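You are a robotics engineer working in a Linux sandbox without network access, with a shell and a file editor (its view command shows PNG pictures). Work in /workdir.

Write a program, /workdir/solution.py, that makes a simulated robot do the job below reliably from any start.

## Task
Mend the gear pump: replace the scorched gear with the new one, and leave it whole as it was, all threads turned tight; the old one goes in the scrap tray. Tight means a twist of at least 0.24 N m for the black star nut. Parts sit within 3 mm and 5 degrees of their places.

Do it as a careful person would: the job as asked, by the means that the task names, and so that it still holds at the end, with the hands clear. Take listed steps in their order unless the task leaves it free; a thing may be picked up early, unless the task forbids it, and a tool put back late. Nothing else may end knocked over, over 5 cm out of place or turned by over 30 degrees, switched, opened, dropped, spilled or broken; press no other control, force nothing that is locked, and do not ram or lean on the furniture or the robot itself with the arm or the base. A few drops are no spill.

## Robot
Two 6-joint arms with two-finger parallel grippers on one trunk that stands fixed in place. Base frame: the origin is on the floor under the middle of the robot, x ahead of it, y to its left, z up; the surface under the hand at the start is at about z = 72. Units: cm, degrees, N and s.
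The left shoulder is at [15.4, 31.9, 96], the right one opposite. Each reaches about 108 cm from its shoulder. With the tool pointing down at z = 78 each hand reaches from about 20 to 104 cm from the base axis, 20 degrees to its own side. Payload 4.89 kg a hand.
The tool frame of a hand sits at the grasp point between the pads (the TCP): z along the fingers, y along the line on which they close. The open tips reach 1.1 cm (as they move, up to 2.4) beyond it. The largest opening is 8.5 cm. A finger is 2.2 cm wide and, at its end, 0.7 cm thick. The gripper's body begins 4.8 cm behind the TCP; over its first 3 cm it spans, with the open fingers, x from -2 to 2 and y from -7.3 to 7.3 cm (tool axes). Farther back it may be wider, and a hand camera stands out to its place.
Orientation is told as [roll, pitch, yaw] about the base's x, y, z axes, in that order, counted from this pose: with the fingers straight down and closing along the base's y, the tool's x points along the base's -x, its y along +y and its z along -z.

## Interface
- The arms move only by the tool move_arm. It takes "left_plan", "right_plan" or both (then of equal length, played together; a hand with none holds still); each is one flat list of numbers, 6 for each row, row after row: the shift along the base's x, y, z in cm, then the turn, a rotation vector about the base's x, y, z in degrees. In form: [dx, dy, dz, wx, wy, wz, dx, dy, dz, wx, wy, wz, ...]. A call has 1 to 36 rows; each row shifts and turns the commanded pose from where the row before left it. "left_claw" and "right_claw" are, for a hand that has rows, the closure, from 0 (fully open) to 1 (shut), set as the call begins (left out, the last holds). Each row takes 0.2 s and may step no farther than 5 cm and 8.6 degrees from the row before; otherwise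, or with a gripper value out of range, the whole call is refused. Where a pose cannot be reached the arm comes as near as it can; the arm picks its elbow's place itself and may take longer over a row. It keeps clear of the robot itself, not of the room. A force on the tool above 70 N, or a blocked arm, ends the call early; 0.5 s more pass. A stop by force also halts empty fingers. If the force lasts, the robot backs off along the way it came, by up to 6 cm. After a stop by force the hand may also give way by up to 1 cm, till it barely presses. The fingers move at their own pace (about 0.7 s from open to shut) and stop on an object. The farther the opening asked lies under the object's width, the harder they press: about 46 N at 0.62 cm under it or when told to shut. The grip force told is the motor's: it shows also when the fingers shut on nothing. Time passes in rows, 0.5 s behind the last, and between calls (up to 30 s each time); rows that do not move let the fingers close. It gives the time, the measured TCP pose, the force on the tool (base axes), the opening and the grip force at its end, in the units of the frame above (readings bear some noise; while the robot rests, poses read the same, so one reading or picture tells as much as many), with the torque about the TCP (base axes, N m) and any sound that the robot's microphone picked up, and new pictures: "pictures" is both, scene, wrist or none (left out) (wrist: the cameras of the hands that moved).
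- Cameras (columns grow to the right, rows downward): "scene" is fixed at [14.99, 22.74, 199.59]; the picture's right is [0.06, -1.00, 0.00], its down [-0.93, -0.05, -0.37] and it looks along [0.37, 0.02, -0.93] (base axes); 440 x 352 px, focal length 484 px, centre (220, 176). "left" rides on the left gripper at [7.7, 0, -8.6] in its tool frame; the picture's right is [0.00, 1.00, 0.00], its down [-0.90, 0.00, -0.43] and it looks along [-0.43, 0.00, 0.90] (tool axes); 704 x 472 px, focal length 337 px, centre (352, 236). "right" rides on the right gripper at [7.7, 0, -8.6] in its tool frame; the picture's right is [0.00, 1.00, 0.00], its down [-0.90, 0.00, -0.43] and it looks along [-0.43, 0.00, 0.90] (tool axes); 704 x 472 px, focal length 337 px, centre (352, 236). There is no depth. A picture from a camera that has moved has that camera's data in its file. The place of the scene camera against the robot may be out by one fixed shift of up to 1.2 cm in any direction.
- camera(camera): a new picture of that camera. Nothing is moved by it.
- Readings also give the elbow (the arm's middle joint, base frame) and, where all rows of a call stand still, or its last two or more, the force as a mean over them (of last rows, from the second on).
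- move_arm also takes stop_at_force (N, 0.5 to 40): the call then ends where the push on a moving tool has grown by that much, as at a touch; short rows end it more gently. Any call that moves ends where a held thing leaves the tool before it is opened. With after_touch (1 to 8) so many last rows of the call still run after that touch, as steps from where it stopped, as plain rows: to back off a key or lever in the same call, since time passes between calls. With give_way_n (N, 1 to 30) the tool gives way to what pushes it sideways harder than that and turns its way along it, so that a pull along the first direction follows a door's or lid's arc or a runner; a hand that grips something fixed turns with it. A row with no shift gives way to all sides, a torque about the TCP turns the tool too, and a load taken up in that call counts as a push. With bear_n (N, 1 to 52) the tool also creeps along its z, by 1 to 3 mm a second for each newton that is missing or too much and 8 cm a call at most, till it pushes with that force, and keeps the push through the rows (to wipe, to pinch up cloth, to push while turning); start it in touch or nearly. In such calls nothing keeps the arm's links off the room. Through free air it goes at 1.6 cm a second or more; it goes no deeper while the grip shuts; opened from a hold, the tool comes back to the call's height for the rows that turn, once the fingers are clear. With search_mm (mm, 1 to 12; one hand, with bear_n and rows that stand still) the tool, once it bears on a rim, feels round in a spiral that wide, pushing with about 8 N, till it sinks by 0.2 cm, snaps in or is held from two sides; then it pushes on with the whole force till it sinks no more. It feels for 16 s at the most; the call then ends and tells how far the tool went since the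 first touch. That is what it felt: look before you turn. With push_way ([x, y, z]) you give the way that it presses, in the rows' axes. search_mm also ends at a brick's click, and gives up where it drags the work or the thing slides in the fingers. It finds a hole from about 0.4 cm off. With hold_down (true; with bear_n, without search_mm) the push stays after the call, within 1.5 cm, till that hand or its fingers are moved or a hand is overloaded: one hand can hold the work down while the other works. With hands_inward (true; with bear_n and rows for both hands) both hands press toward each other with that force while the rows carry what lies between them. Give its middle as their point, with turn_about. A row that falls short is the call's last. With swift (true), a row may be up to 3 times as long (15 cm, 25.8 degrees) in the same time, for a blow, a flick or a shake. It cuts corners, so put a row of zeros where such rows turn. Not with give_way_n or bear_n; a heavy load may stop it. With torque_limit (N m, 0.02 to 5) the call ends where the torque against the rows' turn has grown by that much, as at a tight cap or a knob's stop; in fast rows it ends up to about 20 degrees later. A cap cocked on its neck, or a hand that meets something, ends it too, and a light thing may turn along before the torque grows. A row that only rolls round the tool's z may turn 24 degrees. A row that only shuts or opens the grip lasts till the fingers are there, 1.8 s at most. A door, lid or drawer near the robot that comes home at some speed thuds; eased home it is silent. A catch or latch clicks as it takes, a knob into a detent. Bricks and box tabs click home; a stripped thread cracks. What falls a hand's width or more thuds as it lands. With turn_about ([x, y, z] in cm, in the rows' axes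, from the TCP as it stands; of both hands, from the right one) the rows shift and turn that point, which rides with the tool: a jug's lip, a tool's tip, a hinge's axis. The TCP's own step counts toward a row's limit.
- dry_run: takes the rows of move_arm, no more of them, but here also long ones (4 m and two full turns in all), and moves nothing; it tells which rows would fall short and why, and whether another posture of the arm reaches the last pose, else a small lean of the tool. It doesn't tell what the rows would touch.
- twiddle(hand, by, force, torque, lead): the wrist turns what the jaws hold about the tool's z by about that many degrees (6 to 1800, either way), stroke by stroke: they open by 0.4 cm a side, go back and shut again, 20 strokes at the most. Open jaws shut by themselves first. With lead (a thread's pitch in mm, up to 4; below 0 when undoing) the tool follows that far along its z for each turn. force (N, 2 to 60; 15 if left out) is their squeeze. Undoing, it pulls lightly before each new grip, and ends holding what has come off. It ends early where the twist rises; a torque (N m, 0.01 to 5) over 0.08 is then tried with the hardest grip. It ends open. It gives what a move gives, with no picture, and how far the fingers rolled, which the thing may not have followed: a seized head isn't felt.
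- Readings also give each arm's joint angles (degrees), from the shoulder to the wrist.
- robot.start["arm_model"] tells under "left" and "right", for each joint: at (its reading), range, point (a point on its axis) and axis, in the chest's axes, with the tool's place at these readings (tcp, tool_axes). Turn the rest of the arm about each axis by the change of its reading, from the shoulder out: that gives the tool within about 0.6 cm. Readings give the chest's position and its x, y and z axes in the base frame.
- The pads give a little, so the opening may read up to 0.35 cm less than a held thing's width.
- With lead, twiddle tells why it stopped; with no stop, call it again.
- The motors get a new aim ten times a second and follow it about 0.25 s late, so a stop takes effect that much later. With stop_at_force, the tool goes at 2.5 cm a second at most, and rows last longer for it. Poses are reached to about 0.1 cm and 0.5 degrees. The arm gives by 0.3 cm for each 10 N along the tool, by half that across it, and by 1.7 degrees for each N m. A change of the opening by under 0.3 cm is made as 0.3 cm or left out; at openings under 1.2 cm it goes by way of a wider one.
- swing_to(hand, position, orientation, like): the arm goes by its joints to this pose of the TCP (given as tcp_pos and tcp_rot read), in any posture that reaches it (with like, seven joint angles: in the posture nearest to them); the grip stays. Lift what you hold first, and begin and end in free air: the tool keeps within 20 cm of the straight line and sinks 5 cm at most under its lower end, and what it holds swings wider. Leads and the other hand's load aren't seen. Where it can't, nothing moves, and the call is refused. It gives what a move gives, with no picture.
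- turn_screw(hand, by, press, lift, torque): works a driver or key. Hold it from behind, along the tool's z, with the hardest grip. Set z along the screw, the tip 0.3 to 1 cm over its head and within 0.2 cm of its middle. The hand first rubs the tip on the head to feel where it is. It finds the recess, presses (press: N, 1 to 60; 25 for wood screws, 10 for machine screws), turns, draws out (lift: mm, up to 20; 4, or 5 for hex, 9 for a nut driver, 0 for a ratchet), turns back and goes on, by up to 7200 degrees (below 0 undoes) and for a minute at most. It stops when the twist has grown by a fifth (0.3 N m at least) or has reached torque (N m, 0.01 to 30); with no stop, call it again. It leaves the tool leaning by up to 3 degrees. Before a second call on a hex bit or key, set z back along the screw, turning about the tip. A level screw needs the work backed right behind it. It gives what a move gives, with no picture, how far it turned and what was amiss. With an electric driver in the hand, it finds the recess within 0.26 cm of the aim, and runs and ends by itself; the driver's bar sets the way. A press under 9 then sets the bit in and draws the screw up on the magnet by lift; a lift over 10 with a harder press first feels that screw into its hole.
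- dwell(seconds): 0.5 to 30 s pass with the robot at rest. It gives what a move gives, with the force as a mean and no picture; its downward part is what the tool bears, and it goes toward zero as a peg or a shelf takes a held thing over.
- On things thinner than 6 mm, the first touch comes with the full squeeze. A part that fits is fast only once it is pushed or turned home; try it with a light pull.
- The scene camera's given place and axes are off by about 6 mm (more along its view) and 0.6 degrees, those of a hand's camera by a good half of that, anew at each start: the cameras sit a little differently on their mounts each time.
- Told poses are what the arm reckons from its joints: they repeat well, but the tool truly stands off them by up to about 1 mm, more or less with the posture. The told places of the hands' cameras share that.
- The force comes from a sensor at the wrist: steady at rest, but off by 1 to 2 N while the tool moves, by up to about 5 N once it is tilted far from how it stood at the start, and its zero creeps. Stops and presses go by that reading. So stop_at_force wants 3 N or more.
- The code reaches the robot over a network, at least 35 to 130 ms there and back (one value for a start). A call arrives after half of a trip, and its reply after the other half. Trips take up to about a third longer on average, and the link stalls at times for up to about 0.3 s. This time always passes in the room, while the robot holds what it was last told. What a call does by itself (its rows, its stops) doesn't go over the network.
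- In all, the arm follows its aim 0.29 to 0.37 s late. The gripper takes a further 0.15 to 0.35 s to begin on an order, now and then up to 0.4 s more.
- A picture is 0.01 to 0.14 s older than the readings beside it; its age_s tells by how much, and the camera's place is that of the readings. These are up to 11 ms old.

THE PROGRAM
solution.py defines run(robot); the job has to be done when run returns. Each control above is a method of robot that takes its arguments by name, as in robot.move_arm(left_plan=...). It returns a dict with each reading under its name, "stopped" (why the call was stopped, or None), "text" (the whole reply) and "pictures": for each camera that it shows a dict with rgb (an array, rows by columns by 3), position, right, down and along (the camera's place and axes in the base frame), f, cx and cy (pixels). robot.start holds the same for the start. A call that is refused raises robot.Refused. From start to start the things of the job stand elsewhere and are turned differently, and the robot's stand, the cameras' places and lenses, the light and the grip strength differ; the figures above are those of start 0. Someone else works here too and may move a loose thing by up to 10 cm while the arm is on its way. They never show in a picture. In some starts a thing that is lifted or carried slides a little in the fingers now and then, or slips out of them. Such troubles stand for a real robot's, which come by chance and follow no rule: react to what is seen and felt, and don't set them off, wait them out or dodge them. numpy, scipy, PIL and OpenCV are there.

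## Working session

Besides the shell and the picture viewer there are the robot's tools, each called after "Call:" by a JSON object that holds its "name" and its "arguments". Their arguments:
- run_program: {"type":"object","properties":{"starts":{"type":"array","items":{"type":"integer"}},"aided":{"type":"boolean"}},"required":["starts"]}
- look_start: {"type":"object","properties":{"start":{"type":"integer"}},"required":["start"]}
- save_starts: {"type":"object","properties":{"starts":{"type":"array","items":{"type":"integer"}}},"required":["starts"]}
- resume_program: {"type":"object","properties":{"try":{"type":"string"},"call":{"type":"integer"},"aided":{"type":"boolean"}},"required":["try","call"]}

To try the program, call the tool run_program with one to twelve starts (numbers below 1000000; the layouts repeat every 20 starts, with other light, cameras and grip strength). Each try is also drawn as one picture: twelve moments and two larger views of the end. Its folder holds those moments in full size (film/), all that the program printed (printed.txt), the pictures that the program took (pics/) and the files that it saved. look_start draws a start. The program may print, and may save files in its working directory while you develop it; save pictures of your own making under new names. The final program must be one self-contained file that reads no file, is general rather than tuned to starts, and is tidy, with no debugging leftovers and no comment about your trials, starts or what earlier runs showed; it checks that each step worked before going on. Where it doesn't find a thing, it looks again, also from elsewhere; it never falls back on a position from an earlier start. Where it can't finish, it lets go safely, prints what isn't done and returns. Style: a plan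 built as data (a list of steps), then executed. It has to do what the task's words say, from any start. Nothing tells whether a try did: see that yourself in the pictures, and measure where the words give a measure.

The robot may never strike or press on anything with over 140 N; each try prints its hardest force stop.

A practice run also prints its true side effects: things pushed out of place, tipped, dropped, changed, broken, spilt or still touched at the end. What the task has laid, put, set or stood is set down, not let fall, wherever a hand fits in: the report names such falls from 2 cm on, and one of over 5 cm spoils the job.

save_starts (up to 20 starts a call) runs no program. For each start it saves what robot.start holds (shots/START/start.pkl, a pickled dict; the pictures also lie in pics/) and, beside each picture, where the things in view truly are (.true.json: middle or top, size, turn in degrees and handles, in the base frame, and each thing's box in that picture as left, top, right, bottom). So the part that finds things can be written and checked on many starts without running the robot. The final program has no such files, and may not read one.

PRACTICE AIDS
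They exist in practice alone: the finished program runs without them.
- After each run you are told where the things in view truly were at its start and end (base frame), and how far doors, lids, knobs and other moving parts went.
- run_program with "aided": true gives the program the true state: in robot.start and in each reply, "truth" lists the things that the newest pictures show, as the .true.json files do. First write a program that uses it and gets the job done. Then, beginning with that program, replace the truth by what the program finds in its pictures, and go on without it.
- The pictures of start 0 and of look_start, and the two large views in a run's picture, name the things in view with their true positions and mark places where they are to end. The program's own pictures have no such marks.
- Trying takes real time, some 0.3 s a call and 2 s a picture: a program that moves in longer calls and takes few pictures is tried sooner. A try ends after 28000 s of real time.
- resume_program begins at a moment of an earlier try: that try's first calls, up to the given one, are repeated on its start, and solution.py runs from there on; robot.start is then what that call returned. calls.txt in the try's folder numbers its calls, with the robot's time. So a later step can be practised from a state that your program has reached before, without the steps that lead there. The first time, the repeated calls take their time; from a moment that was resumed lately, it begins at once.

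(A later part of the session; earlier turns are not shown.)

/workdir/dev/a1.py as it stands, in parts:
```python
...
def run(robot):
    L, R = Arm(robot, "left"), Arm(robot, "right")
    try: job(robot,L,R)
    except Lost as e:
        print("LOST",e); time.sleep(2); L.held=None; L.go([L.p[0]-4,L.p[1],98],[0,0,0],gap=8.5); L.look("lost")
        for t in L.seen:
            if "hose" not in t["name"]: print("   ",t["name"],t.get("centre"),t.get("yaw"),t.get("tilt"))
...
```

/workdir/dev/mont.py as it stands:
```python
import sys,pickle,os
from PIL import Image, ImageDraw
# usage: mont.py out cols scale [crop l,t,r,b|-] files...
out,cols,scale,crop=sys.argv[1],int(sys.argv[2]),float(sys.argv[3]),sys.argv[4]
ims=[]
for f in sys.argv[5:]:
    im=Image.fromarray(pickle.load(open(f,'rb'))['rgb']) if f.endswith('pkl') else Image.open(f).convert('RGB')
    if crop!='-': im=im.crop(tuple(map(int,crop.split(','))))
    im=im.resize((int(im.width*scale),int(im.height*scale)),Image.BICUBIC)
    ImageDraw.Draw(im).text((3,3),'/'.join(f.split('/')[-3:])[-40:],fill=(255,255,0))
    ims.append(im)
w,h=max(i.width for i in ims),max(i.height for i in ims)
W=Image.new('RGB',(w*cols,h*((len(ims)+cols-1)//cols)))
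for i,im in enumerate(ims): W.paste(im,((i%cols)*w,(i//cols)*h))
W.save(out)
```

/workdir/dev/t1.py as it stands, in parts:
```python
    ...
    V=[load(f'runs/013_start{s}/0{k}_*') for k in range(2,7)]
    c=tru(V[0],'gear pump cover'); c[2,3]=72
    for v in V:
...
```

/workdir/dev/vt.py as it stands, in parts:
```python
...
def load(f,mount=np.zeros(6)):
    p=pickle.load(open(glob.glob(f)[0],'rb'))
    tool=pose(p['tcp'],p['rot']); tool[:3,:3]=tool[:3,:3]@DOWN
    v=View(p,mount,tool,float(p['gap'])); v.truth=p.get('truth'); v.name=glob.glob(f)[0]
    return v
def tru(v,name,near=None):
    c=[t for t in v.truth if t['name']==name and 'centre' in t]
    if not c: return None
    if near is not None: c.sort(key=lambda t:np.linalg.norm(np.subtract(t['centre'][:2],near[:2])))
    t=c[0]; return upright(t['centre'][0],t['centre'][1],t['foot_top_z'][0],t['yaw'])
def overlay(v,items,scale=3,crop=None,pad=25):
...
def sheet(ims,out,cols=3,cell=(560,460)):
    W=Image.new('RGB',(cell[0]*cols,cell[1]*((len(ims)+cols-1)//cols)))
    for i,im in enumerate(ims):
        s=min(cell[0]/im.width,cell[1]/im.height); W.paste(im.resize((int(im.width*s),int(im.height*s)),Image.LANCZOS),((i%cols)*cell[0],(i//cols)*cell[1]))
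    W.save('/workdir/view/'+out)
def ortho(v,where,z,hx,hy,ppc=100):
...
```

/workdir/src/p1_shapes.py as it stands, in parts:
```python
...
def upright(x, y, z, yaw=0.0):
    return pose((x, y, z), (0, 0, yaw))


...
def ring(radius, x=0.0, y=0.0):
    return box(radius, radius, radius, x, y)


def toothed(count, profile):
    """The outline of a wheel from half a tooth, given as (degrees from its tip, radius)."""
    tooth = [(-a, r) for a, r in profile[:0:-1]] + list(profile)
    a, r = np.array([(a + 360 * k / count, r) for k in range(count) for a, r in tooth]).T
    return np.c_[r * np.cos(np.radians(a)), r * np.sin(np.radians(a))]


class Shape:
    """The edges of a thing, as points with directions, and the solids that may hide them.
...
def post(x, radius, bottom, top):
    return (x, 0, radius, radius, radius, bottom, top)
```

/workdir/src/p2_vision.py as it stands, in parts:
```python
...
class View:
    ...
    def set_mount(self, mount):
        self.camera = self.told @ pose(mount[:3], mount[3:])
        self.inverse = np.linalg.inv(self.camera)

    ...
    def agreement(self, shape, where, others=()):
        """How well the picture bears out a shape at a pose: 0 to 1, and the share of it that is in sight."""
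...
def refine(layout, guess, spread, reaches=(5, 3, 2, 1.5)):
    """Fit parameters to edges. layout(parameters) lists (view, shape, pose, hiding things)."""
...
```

View /workdir/view/m1.png

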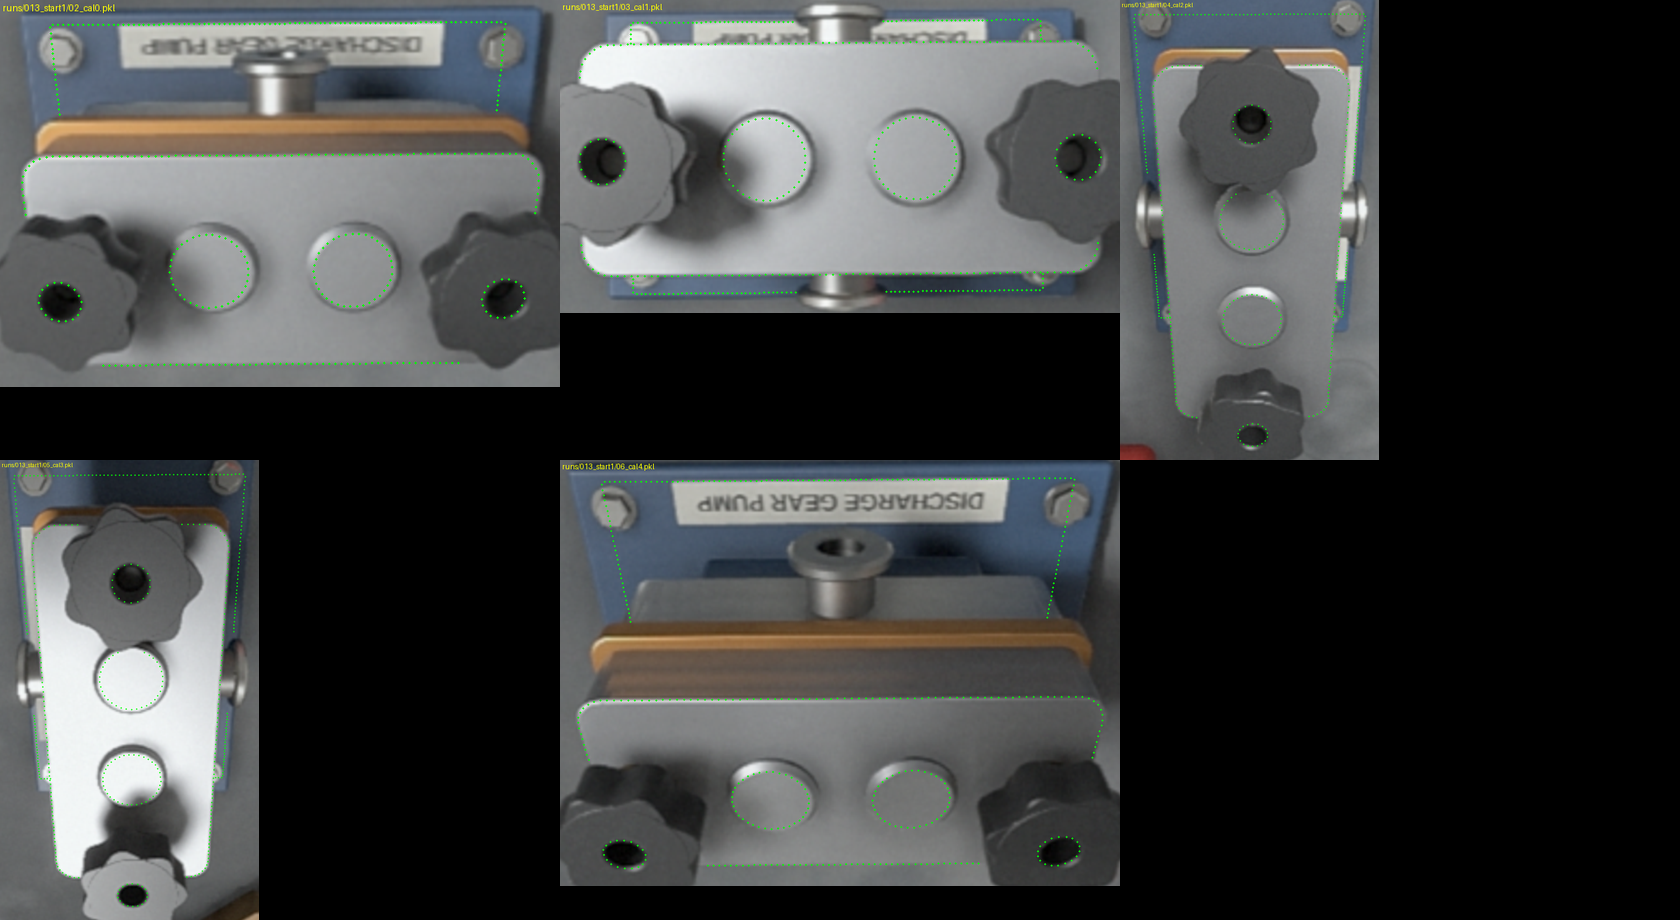

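```bash
cd /workdir && cat > dev/t2.py <<'E'
exec(open('/workdir/dev/vt.py').read())
x=np.load('view/mount1.npy'); m=x[:6]; c=upright(*x[6:10]); L=lambda n:load(f'runs/013_start1/{n}*',m)
ims=[ortho(L('06'),c,.8,8.5,6,50),ortho(L('27'),c,.8,8.5,6,50),ortho(L('27'),c,6.2,6.2,3,70),ortho(L('33'),c,6.2,6.2,3,70)]
sheet(ims,'m1.png',2,(860,600))
ims=[ortho(L('03'),c@upright(-4.7,0,0),11.3,2.1,2.1,130),ortho(L('08'),c@upright(-4.7,0,0),11.3,2.1,2.1,130),ortho(L('29'),c@upright(-1.65,0,0),6.2,2.1,2.1,130)]
v=L('35'); g=tru(v,'new gear'); g[2,3]-=.1; ims+=[ortho(v,g,2.4,2.1,2.1,130),ortho(v,g,5,2.1,2.1,130),ortho(L('34'),g,.8,4.2,4.2,65)]
sheet(ims,'m2.png',3,(550,550))
E
python dev/t2.py
```

```text
(no output)
```

View /workdir/view/m1.png

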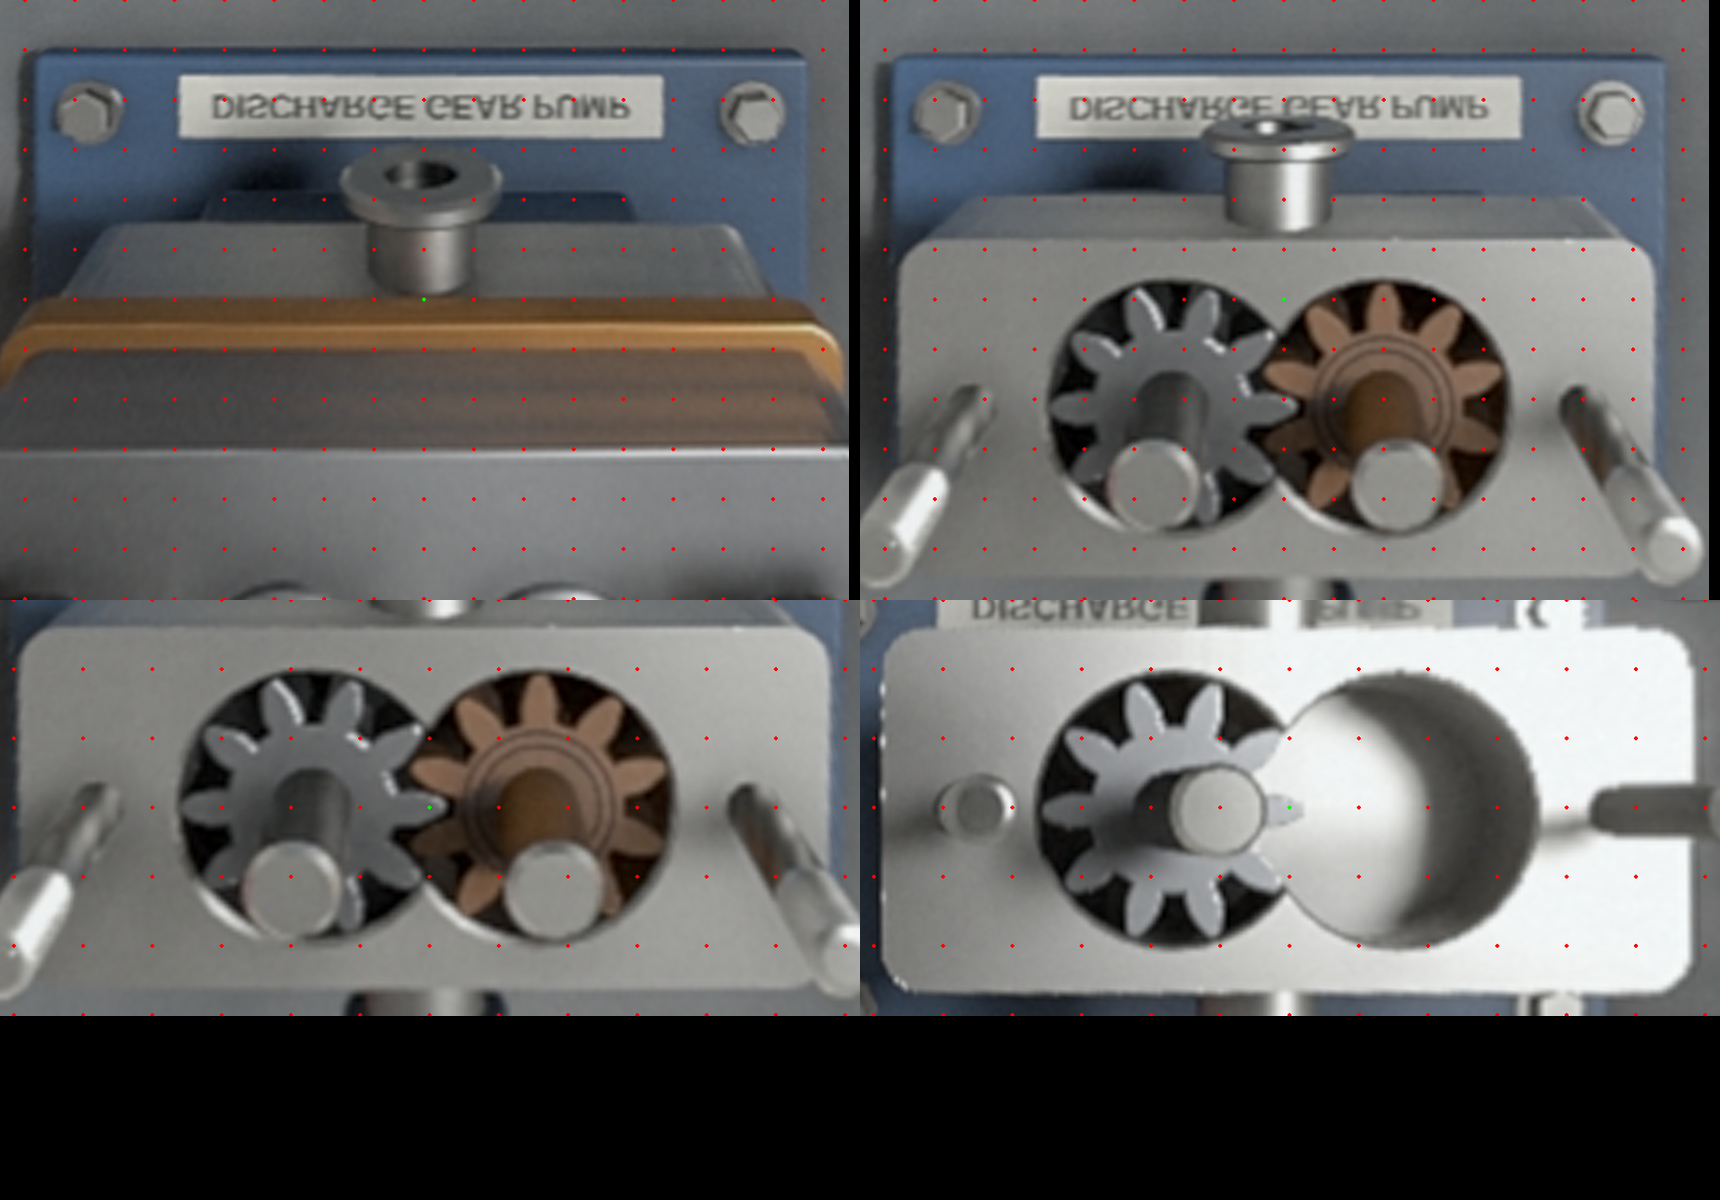

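View /workdir/view/m2.png

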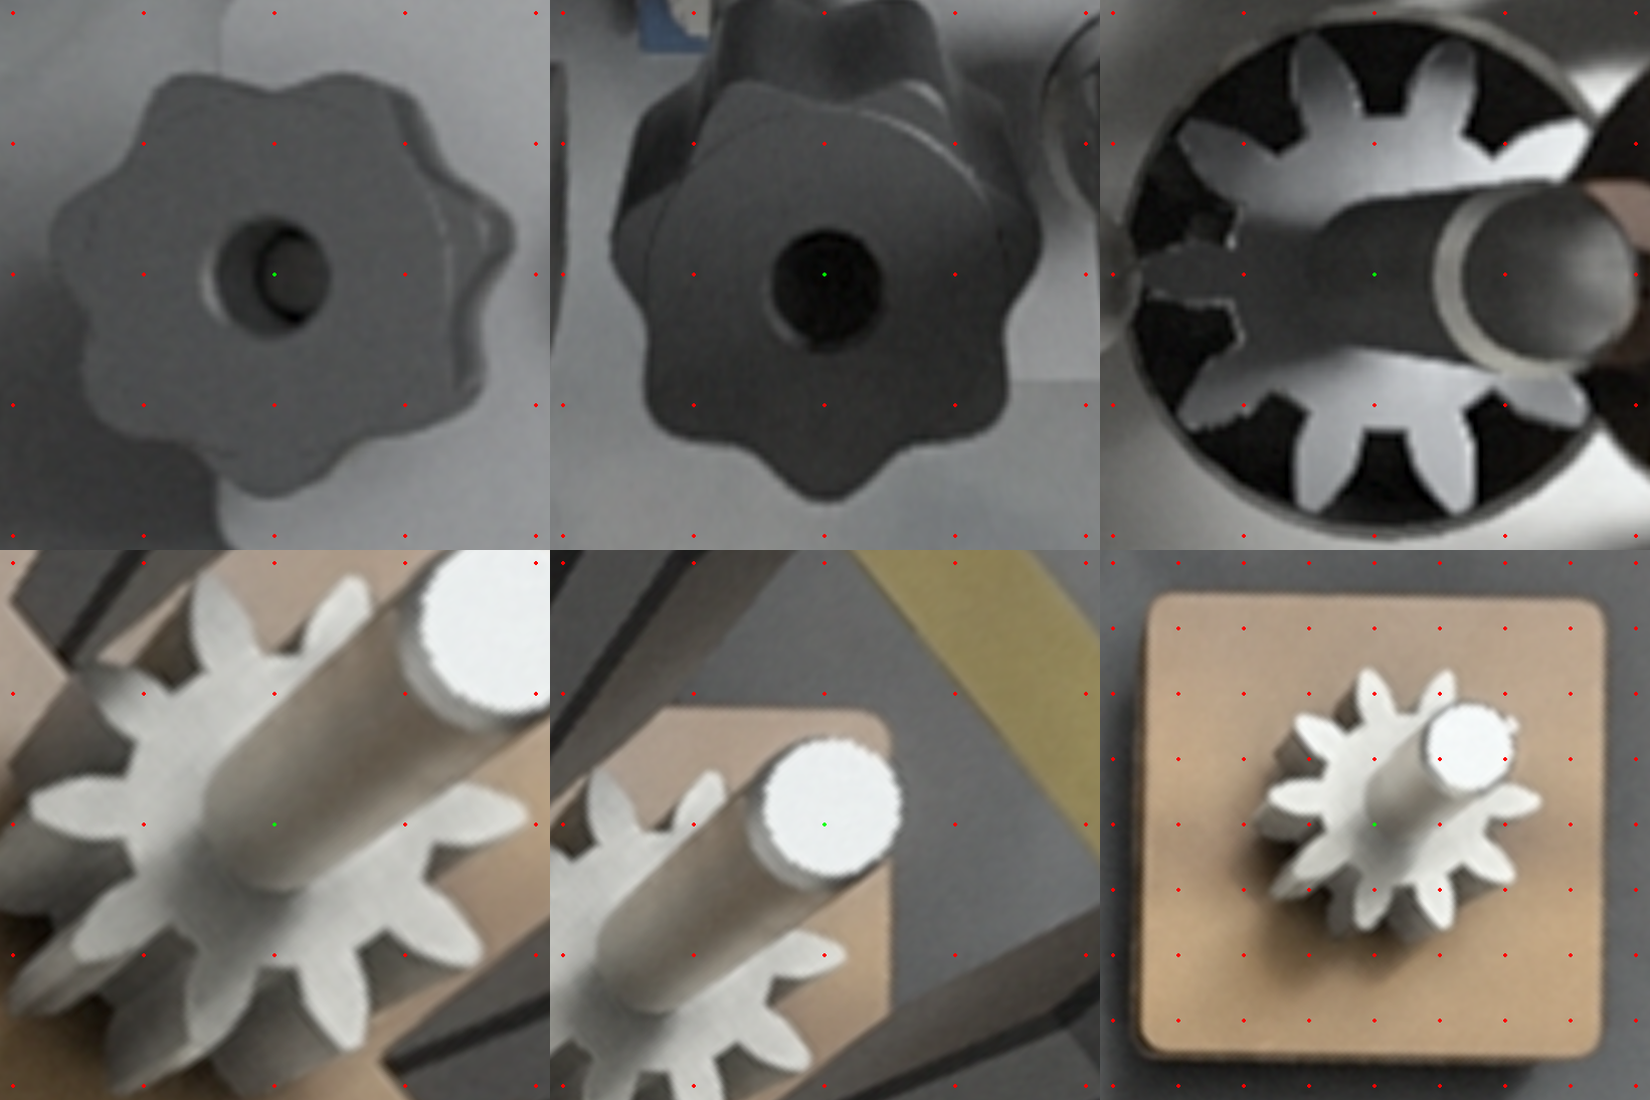

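```bash
cd /workdir && cat > dev/t3.py <<'E'
exec(open('/workdir/dev/vt.py').read())
import copy
N=dict(bx=7.7,by=4.8,bz=.8,lx=4.85,ly=.62,lc=-3.88,wr=.62,wx=6.65,wy=3.7,wz=.9,cx=5.8,cy=2.6,cr=.65,cz=9.2,br=.92,gx=1.62,bossz=9.6,nr=.45,sx=4.7,nz=11.3,
  px=6.,py=2.9,pr=.7,pz=7.,hx=5.8,hy=2.6,hr=.65,hz=6.2,kr=1.97,shr=.53,shz=8.8,s0=1.55,s1=.15,sz=11.25,root=1.18,tip=1.88,w0=11.,w1=10.,w2=7.,w3=2.,gz=6.15)
K=list(N); v0=np.array([N[k] for k in K])
def mk(outl,solids):
    s=Shape.__new__(Shape); P=[];A=[]
    for line,z,n in outl:
        line=np.vstack([line,line[:1]]); run=np.r_[0,np.cumsum(np.linalg.norm(np.diff(line,axis=0),axis=1))]; t=np.linspace(0,run[-1],n,endpoint=False)
        h,a,b=(np.c_[np.interp(u%run[-1],run,line[:,0]),np.interp(u%run[-1],run,line[:,1]),np.full(n,z)] for u in (t,t+.04,t-.04))
        P.append(h);A.append((a-b)/np.linalg.norm(a-b,axis=1)[:,None])
    s.points=np.vstack(P);s.along=np.vstack(A);s.solids=solids;return s
def sh(line,yaw,x):
    c,s=np.cos(np.radians(yaw)),np.sin(np.radians(yaw)); return line@np.array([[c,s],[-s,c]])+(x,0)
cache={}
def shapes(v):
    key=v.tobytes()
    if key in cache: return cache[key]
    p=type('P',(),dict(zip(K,v)))
    base=[(box(p.bx,p.by,.15),p.bz,200),(box(p.lx,p.ly,.02,0,p.lc),p.bz,100)]+[(ring(p.wr,a*p.wx,b*p.wy),p.wz,16) for a in(-1,1) for b in (-1,1)]
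    sol=[(0,0,5.8,2.6,.65,2.4,6.2),(0,0,4.3,2.2,.1,.8,2.4),(0,0,1.3,4.2,.2,3.4,5.8),post(-4.7,.5,6.2,10.4),post(4.7,.5,6.2,10.4)]
    shafts=[post(-1.62,.6,6.2,8.7),post(1.62,.6,6.2,8.7)]
    plate=[(0,0,6,2.9,.7,6.2,7)]; cover=[(0,0,5.8,2.6,.65,7,9.2),post(-1.62,1,9.2,9.5),post(1.62,1,9.2,9.5)]
    cov=[(box(p.cx,p.cy,p.cr),p.cz,220)]+[(ring(p.br,a*p.gx),p.bossz,40) for a in(-1,1)]
    a=np.linspace(0,180/7,7)[:-1]; a=np.linspace(0,180/7,7); star=toothed(7,list(zip(a,p.s0+p.s1*np.cos(np.radians(7*a)))))
    cog=toothed(10,[(0,p.tip),(p.w3,p.tip),(p.w2,1.65),(p.w1,1.43),(p.w0,p.root),(18,p.root)])
    t=np.radians(np.linspace(-145,145,60)); arc=np.c_[p.gx+p.kr*np.cos(t),p.kr*np.sin(t)]; eight=np.vstack([arc,-arc])
    out=dict(whole=mk(base+cov+[(ring(p.nr,a*p.sx),p.nz,24) for a in(-1,1)],sol+plate+cover+[post(-4.7,1.7,10,11.2),post(4.7,1.7,10,11.2)]),
      nut=mk([(star,p.sz,90)],[]),cover=mk(base+cov,sol+plate+cover),plate=mk(base+[(box(p.px,p.py,p.pr),p.pz,220)],sol+plate+shafts),
      open=mk(base+[(box(p.hx,p.hy,p.hr),p.hz,220),(eight,p.hz,160)]+[(ring(p.shr,a*p.gx),p.shz,24) for a in (-1,1)],sol+shafts),gear=mk([(cog,p.gz,200)],[post(0,.6,6.2,8.8)]))
    if len(cache)>200: cache.clear()
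    cache[key]=out; return out
data=[];X0=[];SP=[]
for s in (1,2,3,4,8,16):
    V=[]
    for pat,kind in [(f'0{k}_*','whole') for k in range(2,9)]+[('17_*','cover'),('18_*','cover'),('22_*','plate'),('23_*','plate'),('27_*','open'),('28_*','open'),('29_*','open')]:
        if glob.glob(f'runs/013_start{s}/{pat}'): V.append((load(f'runs/013_start{s}/{pat}'),kind))
    c=tru(V[0][0],'gear pump cover'); c[2,3]=72; S=shapes(v0)
    def lay(x):
        for v,_ in V: v.set_mount(x[:6])
        return [(v,S[k],upright(*x[6:10]),()) for v,k in V]
    x=refine(lay,[0]*6+[*c[:3,3],-90],[.3]*3+[.4]*3+[1,1,1,3],(12,8,5,3,2,1.5)); c2=upright(*x[6:10]); lay(x)
    ph=[]
    for a in (-4.7,4.7):
        ph.append(max(np.arange(0,51,1.),key=lambda y:sum(v.agreement(S['nut'],c2@upright(a,0,0,y))[0] for v,k in V[:3])))
    print(s,x,x[6:9]-c[:3,3],ph,len(V)); data.append(V); X0+=list(x)+ph; SP+=[.3]*3+[.4]*3+[1,1,1,3,3,3]
res=[]
for i,V in enumerate(data):
    def lay(x):
        S=shapes(np.array(x[12:])); c=upright(*x[6:10]); out=[]
        for v,k in V:
            v.set_mount(x[:6]); out.append((v,S[k],c,()))
            if k=='whole': out+=[(v,S['nut'],c@upright(a,0,0,y),()) for a,y in((-4.7,x[10]),(4.7,x[11]))]
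            if k=='open': out+=[(v,S['gear'],c@upright(a*x[12+K.index('gx')],0,0,y),()) for a,y in((-1,0),(1,18))]
        return out
    sp=[3 if k in('w0','w1','w2','w3') else .1 for k in K]; sp[K.index('cz')]=.001
    x=refine(lay,X0[12*i:12*i+12]+list(v0),SP[:12]+sp,(4,3,2,1.5,1.5)); res.append(x[12:]); print(x[:10]); np.save(f'view/mount{(1,2,3,4,8,16)[i]}.npy',x[:10])
    if i==0: sheet([overlay(v,[(s,w) for vv,s,w,_ in lay(x) if vv is v]) for v,k in V[1:] if k!='whole' or '03_' in v.name or '08_' in v.name],'m1.png')
res=np.array(res)
print(' '.join(f'{k}={np.median(res[:,j]):.3f}({res[:,j].std():.3f})' for j,k in enumerate(K)))
E
time python dev/t3.py
```

```text
1 [  0.064   0.211   0.309   0.28   -0.381   0.573  49.5    19.992  71.912 -90.28 ] [ 0.    -0.008 -0.088] [np.float64(38.0), np.float64(38.0)] 14
2 [  0.102   0.311  -0.384   0.451  -0.297   0.525  54.54   19.968  71.974 -90.312] [ 0.04  -0.032 -0.026] [np.float64(39.0), np.float64(39.0)] 14
3 [ -0.169   0.307  -0.054   0.49   -0.015   0.422  59.542  24.952  71.983 -90.193] [ 0.042 -0.048 -0.017] [np.float64(38.0), np.float64(39.0)] 14
4 [  0.297   0.356  -0.189   0.354  -0.171   0.305  39.494  14.968  71.946 -90.647] [-0.006 -0.032 -0.054] [np.float64(38.0), np.float64(38.0)] 14
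8 [  0.209   0.031   0.25    0.472  -0.092   0.094  54.502  14.947  71.926 -90.399] [ 0.002 -0.053 -0.074] [np.float64(39.0), np.float64(39.0)] 14
16 [ -0.153   0.04    0.545  -0.031  -0.142   0.107  39.509  29.972  71.947 -90.191] [ 0.009 -0.028 -0.053] [np.float64(39.0), np.float64(38.0)] 14
[  0.004   0.116   0.395  -0.006  -0.185   0.301  49.496  20.001  71.891 -89.957]
[  0.074   0.305  -0.323   0.429  -0.208   0.359  54.544  19.97   71.97  -90.11 ]
[ -0.195   0.217   0.04    0.214   0.067   0.248  59.54   24.962  71.953 -90.003]
[  0.258   0.297  -0.125   0.175  -0.053   0.063  39.494  14.968  71.935 -90.351]
[  0.172  -0.046   0.327   0.237   0.02   -0.068  54.502  14.951  71.896 -90.188]
[ -0.181   0.014   0.62   -0.071  -0.036  -0.037  39.508  29.975  71.914 -89.981]
bx=7.695(0.013) by=4.743(0.018) bz=0.817(0.037) lx=4.811(0.007) ly=0.611(0.003) lc=-3.804(0.009) wr=0.637(0.002) wx=6.610(0.013) wy=3.704(0.007) wz=0.861(0.029) cx=5.791(0.005) cy=2.584(0.001) cr=0.599(0.010) cz=9.200(0.000) br=0.951(0.002) gx=1.626(0.002) bossz=9.621(0.009) nr=0.436(0.003) sx=4.699(0.007) nz=11.303(0.010) px=5.986(0.013) py=2.873(0.006) pr=0.615(0.003) pz=7.022(0.014) hx=5.810(0.013) hy=2.608(0.003) hr=0.630(0.026) hz=6.251(0.031) kr=1.996(0.007) shr=0.510(0.027) shz=8.821(0.026) s0=1.538(0.004) s1=0.134(0.001) sz=11.296(0.009) root=1.206(0.005) tip=1.862(0.016) w0=11.449(0.370) w1=9.678(0.312) w2=7.052(0.250) w3=2.220(0.074) gz=6.198(0.020)
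real	0m35.426s
user	0m37.256s
sys	0m0.868s
```

View /workdir/view/m1.png

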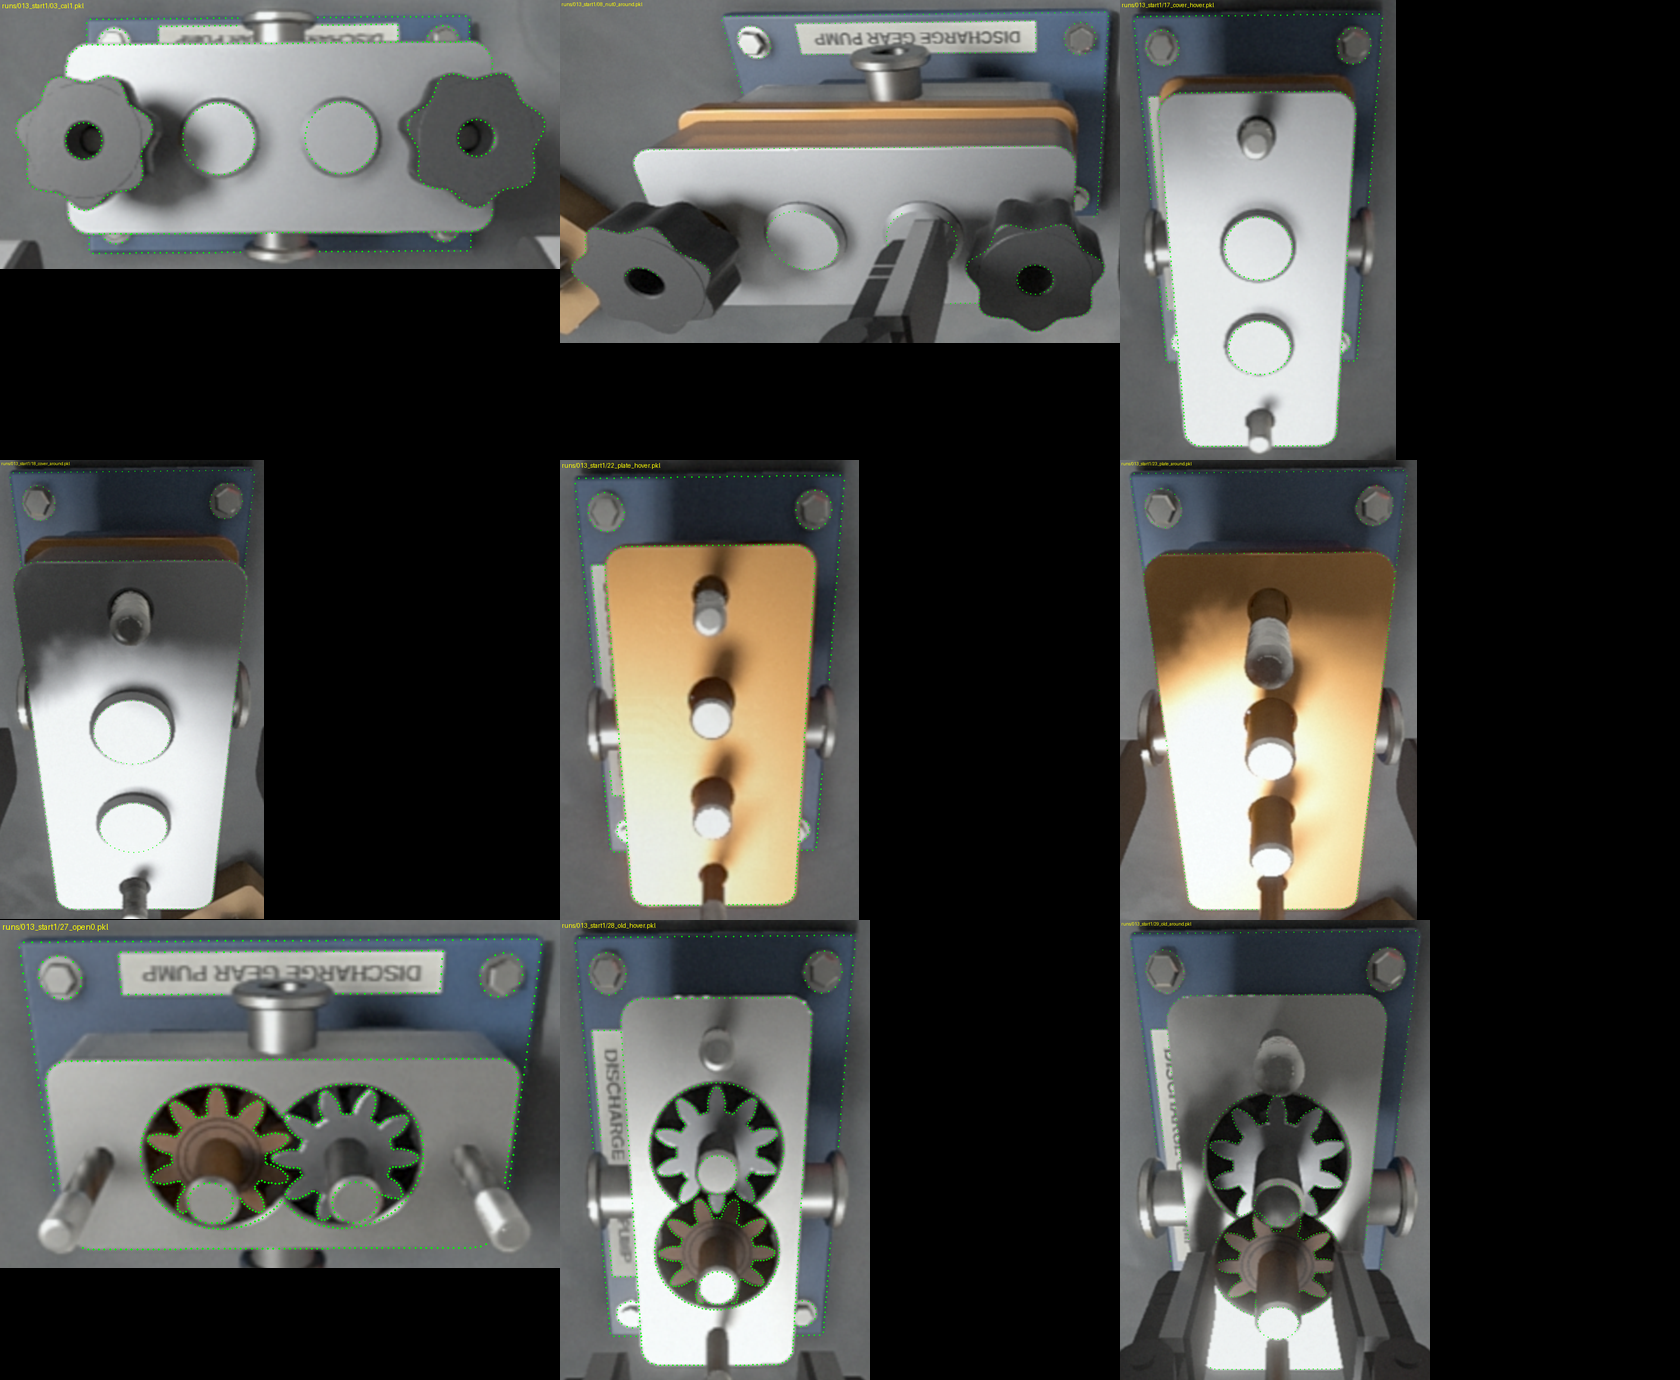

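```bash
cd /workdir
grep -n "TIGHT\|screw\]\|FIT" runs/013_start1/printed.txt | cut -c1-330 | tail -26; python - <<'E'
import pickle,numpy as np
np.set_printoptions(suppress=True,precision=0,linewidth=200)
for s in range(20):
    d=pickle.load(open(f'shots/{s}/start.pkl','rb'))
    print(s,np.array(d['left_tcp_pos']),np.array(d['left_tcp_rot']),np.array(d['right_tcp_pos']),np.array(d['right_tcp_rot']),np.array(d['left_joint angles']))
print([k for k in d])
E
```

```text
153:[FIT] t=325.3 p=[49.48 18.36 80.93] r=[  0.1  -0.2 -74.9] F=[-0.5 -0.7  1.4] Tz=0.01 g=1.2/43.0 HELD new gear [0.04 0.03 2.63] yaw -36.0 tilt 0 stopped in row 18 (left hand): the force on the tool changed by as much as was asked; the commanded pose now lies on the row's line, as far along as the tool got
168:[FIT] t=353.4 p=[49.53 20.02 80.19] r=[  0.1   0.2 -89.8] F=[-1.1 -0.6  0. ] Tz=0.05 g=5.8/42.1 HELD plate [-0.03 -0.03  1.59] yaw -90.0 tilt 0
183:[FIT] t=380.4 p=[49.55 19.97 81.59] r=[  0.    0.1 -89.8] F=[-0.8 -0.2 -1.6] Tz=0.01 g=5.19/42.8 HELD cover [ 0.03 -0.05  1.29] yaw -90.0 tilt 0 stopped in row 23 (left hand): the force on the tool changed by as much as was asked; the commanded pose now lies on the row's line, as far along as the tool got
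199:[FIT] t=408.4 p=[49.51 15.3  84.85] r=[  0.2  -0.2 143.8] F=[-0.6 -0.3  1.5] Tz=-0.02 g=3.21/42.7 HELD nut [-0.   -0.    1.85] yaw -9.0 tilt 0 stopped in row 8 (left hand): the force on the tool changed by as much as was asked; the commanded pose now lies on the row's line, as far along as the tool got
201:[screw] t=413.2 p=[49.51 15.31 84.72] r=[   0.2   -0.1 -175.9] F=[-2.1 -0.3  7. ] Tz=0.04 g=3.21/42.7 HELD nut [-0.01  0.    1.82] yaw 31.0 tilt 0
206:[screw] t=430.6 p=[49.47 15.3  84.43] r=[  -0.1    0.1 -177.1] F=[0.1 0.5 4.7] Tz=0.03 g=3.28/42.9 HELD nut [0.03 0.   1.63] yaw 70.0 tilt 0
210:[screw] t=441.4 p=[49.48 15.29 84.24] r=[  -0.2    0.1 -177. ] F=[-0.3  0.   3.8] Tz=0.03 g=3.23/43.3 HELD nut [ 0.02 -0.    1.54] yaw 110.0 tilt 0
214:[screw] t=452.7 p=[49.48 15.31 84.15] r=[  -0.3    0.1 -177. ] F=[-0.2 -0.2  4. ] Tz=0.03 g=3.28/43.0 HELD nut [0.02 0.02 1.55] yaw 150.0 tilt 0
218:[screw] t=464.4 p=[49.42 15.28 83.96] r=[  -0.3    0.2 -177.1] F=[-3.7 -1.6  4.6] Tz=0.04 g=3.23/42.6 HELD nut [ 0.08 -0.01  1.46] yaw -173.0 tilt 0
222:[screw] t=474.5 p=[49.41 15.21 83.99] r=[ 0.2  0.  38.1] F=[-2.1 -1.5  2. ] Tz=-0.03 g=3.21/42.2 HELD nut [-0.13  0.01  1.59] yaw 88.0 tilt 0 stopped in row 13 (left hand): the torque grew by the amount asked; the commanded pose is now the measured one
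226:[TIGHT] t=488.8 p=[49.4  15.38 83.95] r=[  0.    0.6 -37.4] F=[-4.5  3.3  1.7] Tz=0.17 g=3.23/42.3 HELD nut [-0.14 -0.    1.55] yaw -14.0 tilt 0
230:[TIGHT] t=505.9 p=[49.47 15.34 83.95] r=[  0.1  -0.2 -38.4] F=[-0.9  3.4  1.1] Tz=0.14 g=3.23/42.6 HELD nut [-0.04 -0.02  1.55] yaw -121.0 tilt 0
234:[TIGHT] t=515.6 p=[49.47 15.27 83.94] r=[ 0.2 -0.8 37.2] F=[-0.8 -1.5  1.1] Tz=-0.08 g=3.28/42.3 HELD nut [-0.02  0.    1.54] yaw -154.0 tilt 0 stopped in row 13 (left hand): the torque grew by the amount asked; the commanded pose is now the measured one
250:[FIT] t=542.4 p=[49.57 24.69 84.86] r=[  0.2   0.3 155.4] F=[-0.8 -0.5  1. ] Tz=0.03 g=3.28/42.1 HELD nut [-0.08  0.01  1.86] yaw -12.0 tilt 0 stopped in row 8 (left hand): the force on the tool changed by as much as was asked; the commanded pose now lies on the row's line, as far along as the tool got
252:[screw] t=547.2 p=[49.55 24.7  84.74] r=[   0.1    0.3 -164.6] F=[-1.4  1.5  6.1] Tz=0.03 g=3.28/42.3 HELD nut [-0.06 -0.02  1.84] yaw 28.0 tilt 0
257:[screw] t=565.1 p=[49.57 24.72 84.47] r=[   0.2    0.  -164.7] F=[-2.1  3.3  2.8] Tz=0.04 g=3.23/42.1 HELD nut [-0.07 -0.01  1.67] yaw 68.0 tilt 0
261:[screw] t=576.2 p=[49.53 24.72 84.28] r=[  -0.1    0.  -164.8] F=[-1.2  0.3  3.1] Tz=0.04 g=3.28/42.9 HELD nut [-0.03  0.01  1.58] yaw 108.0 tilt 0
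265:[screw] t=587.5 p=[49.59 24.72 84.17] r=[   0.2   -0.1 -164.9] F=[-0.6  2.8  3.7] Tz=0.05 g=3.23/42.7 HELD nut [-0.09 -0.01  1.57] yaw 148.0 tilt 0
269:[screw] t=599.3 p=[49.61 24.73 83.98] r=[   0.2   -0.1 -164.8] F=[-1.8  1.9  4. ] Tz=0.05 g=3.28/43.2 HELD nut [-0.11 -0.01  1.48] yaw -172.0 tilt 0
273:[screw] t=613.7 p=[49.54 24.74 83.97] r=[   0.2    0.  -145. ] F=[-1.7  0.5  1.6] Tz=-0.02 g=3.23/42.5 HELD nut [-0.06  0.    1.57] yaw -116.0 tilt 0 stopped in row 32 (left hand): the torque grew by the amount asked; the commanded pose is now the measured one
277:[TIGHT] t=631.4 p=[49.56 24.66 83.99] r=[  0.1  -0.2 -37.7] F=[-0.7 -3.5  1.2] Tz=0.04 g=3.23/43.3 HELD nut [ 0.08 -0.01  1.69] yaw 137.0 tilt 0
281:[TIGHT] t=647.2 p=[49.57 24.68 83.96] r=[ -0.1  -0.1 -37.6] F=[-1.4 -0.9  0.3] Tz=0.08 g=3.28/43.0 HELD nut [ 0.07 -0.02  1.66] yaw 29.0 tilt 0
285:[TIGHT] t=658.2 p=[49.58 24.72 83.96] r=[-0.1  0.3 18.4] F=[-1.3  0.5  0.5] Tz=-0.15 g=3.28/43.0 HELD nut [0.07 0.01 1.66] yaw -21.0 tilt 0 stopped in row 18 (left hand): the torque grew by the amount asked; the commanded pose is now the measured one
0 [ 41.  56. 111.] [0. 0. 0.] [ 56.   1. 108.] [0. 0. 0.] [-43. -19.   0. 110.  91.  90. -43.]
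1 [ 46.  43. 108.] [0. 0. 0.] [ 56.   1. 107.] [0. 0. 0.] [-21. -15.   0. 112.  97.  90. -21.]
2 [ 45.  50. 102.] [0. 0. 0.] [ 56.   0. 107.] [0. 0. 0.] [-31. -13.   0. 121. 107.  90. -31.]
3 [ 55.  56. 110.] [ 0. -0.  0.] [ 56.   4. 104.] [ 0. -0.  0.] [-31.  -0.   0.  97.  97.  90. -31.]
4 [ 38.  47. 105.] [ 0. -0.  0.] [ 56.   2. 103.] [ 0. -0.  0.] [-33. -28.   0. 124.  96.  90. -33.]
5 [ 47.  50. 103.] [ 0. -0. -0.] [ 56.   1. 107.] [0. 0. 0.] [-30. -11.   0. 117. 106.  90. -30.]
6 [ 41.  50. 106.] [0. 0. 0.] [ 47.   4. 110.] [0. 0. 0.] [-36. -22.   0. 120.  98.  90. -36.]
7 [ 39.  47. 111.] [ 0. -0.  0.] [ 38.   7. 110.] [0. 0. 0.] [-32. -25.   0. 114.  89.  90. -32.]
8 [ 43.  42. 108.] [0. 0. 0.] [ 56.  -2. 102.] [0. 0. 0.] [-22. -20.   0. 116.  96.  90. -21.]
9 [ 44.  46. 104.] [0. 0. 0.] [ 55.  -9. 111.] [ 0.  0. -0.] [-27. -17.   0. 120. 103.  90. -27.]
10 [ 41.  49. 106.] [0. 0. 0.] [ 47.   5. 108.] [0. 0. 0.] [-33. -21.   0. 118.  97.  90. -33.]
11 [ 33.  45. 102.] [0. 0. 0.] [ 47.   4. 109.] [0. 0. 0.] [-35. -36.   0. 131.  96.  90. -35.]
12 [ 45.  42. 110.] [0. 0. 0.] [ 56.   0. 101.] [0. 0. 0.] [-21. -18.   0. 111.  93.  90. -21.]
13 [ 43.  48. 112.] [ 0.  0. -0.] [ 47.   8. 107.] [ 0.  0. -0.] [-30. -20.   0. 110.  90.  90. -30.]
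14 [ 35.  44. 109.] [-0.  0. -0.] [ 56.  -2. 108.] [0. 0. 0.] [-32. -34.   0. 122.  88.  90. -32.]
15 [ 40.  39. 111.] [0. 0. 0.] [ 56.  -8. 108.] [ 0. -0. -0.] [-18. -24.   0. 113.  89.  90. -18.]
16 [ 42.  55. 104.] [0. 0. 0.] [ 47.   8. 103.] [0. 0. 0.] [-40. -16.   0. 119. 102.  90. -40.]
17 [ 38.  52. 110.] [ 0. -0. -0.] [ 47.   1. 111.] [0. 0. 0.] [-40. -25.   0. 115.  90.  90. -40.]
18 [ 38.  49. 102.] [0. 0. 0.] [ 56.   4. 107.] [0. 0. 0.] [-36. -25.   0. 127. 102.  90. -36.]
19 [ 40.  51. 107.] [0. 0. 0.] [ 47.   2. 110.] [0. 0. 0.] [-37. -23.   0. 119.  96.  90. -37.]
['stopped', 'text', 'time_s', 'left_tcp_pos', 'left_tcp_rot', 'left_ft_force', 'left_torque', 'left_finger_gap', 'left_grip_force', 'left_joint angles', 'left_elbow', 'right_tcp_pos', 'right_tcp_rot', 'right_ft_force', 'right_torque', 'right_finger_gap', 'right_grip_force', 'right_joint angles', 'right_elbow', 'chest position', 'chest axes', 'pictures', 'arm_model']
```

```bash
cd /workdir && python dev/mont.py view/m1.png 5 0.48 - $(for s in $(seq 0 19); do echo shots/$s/pics/000_left.png; done)
```

```text
(no output)
```

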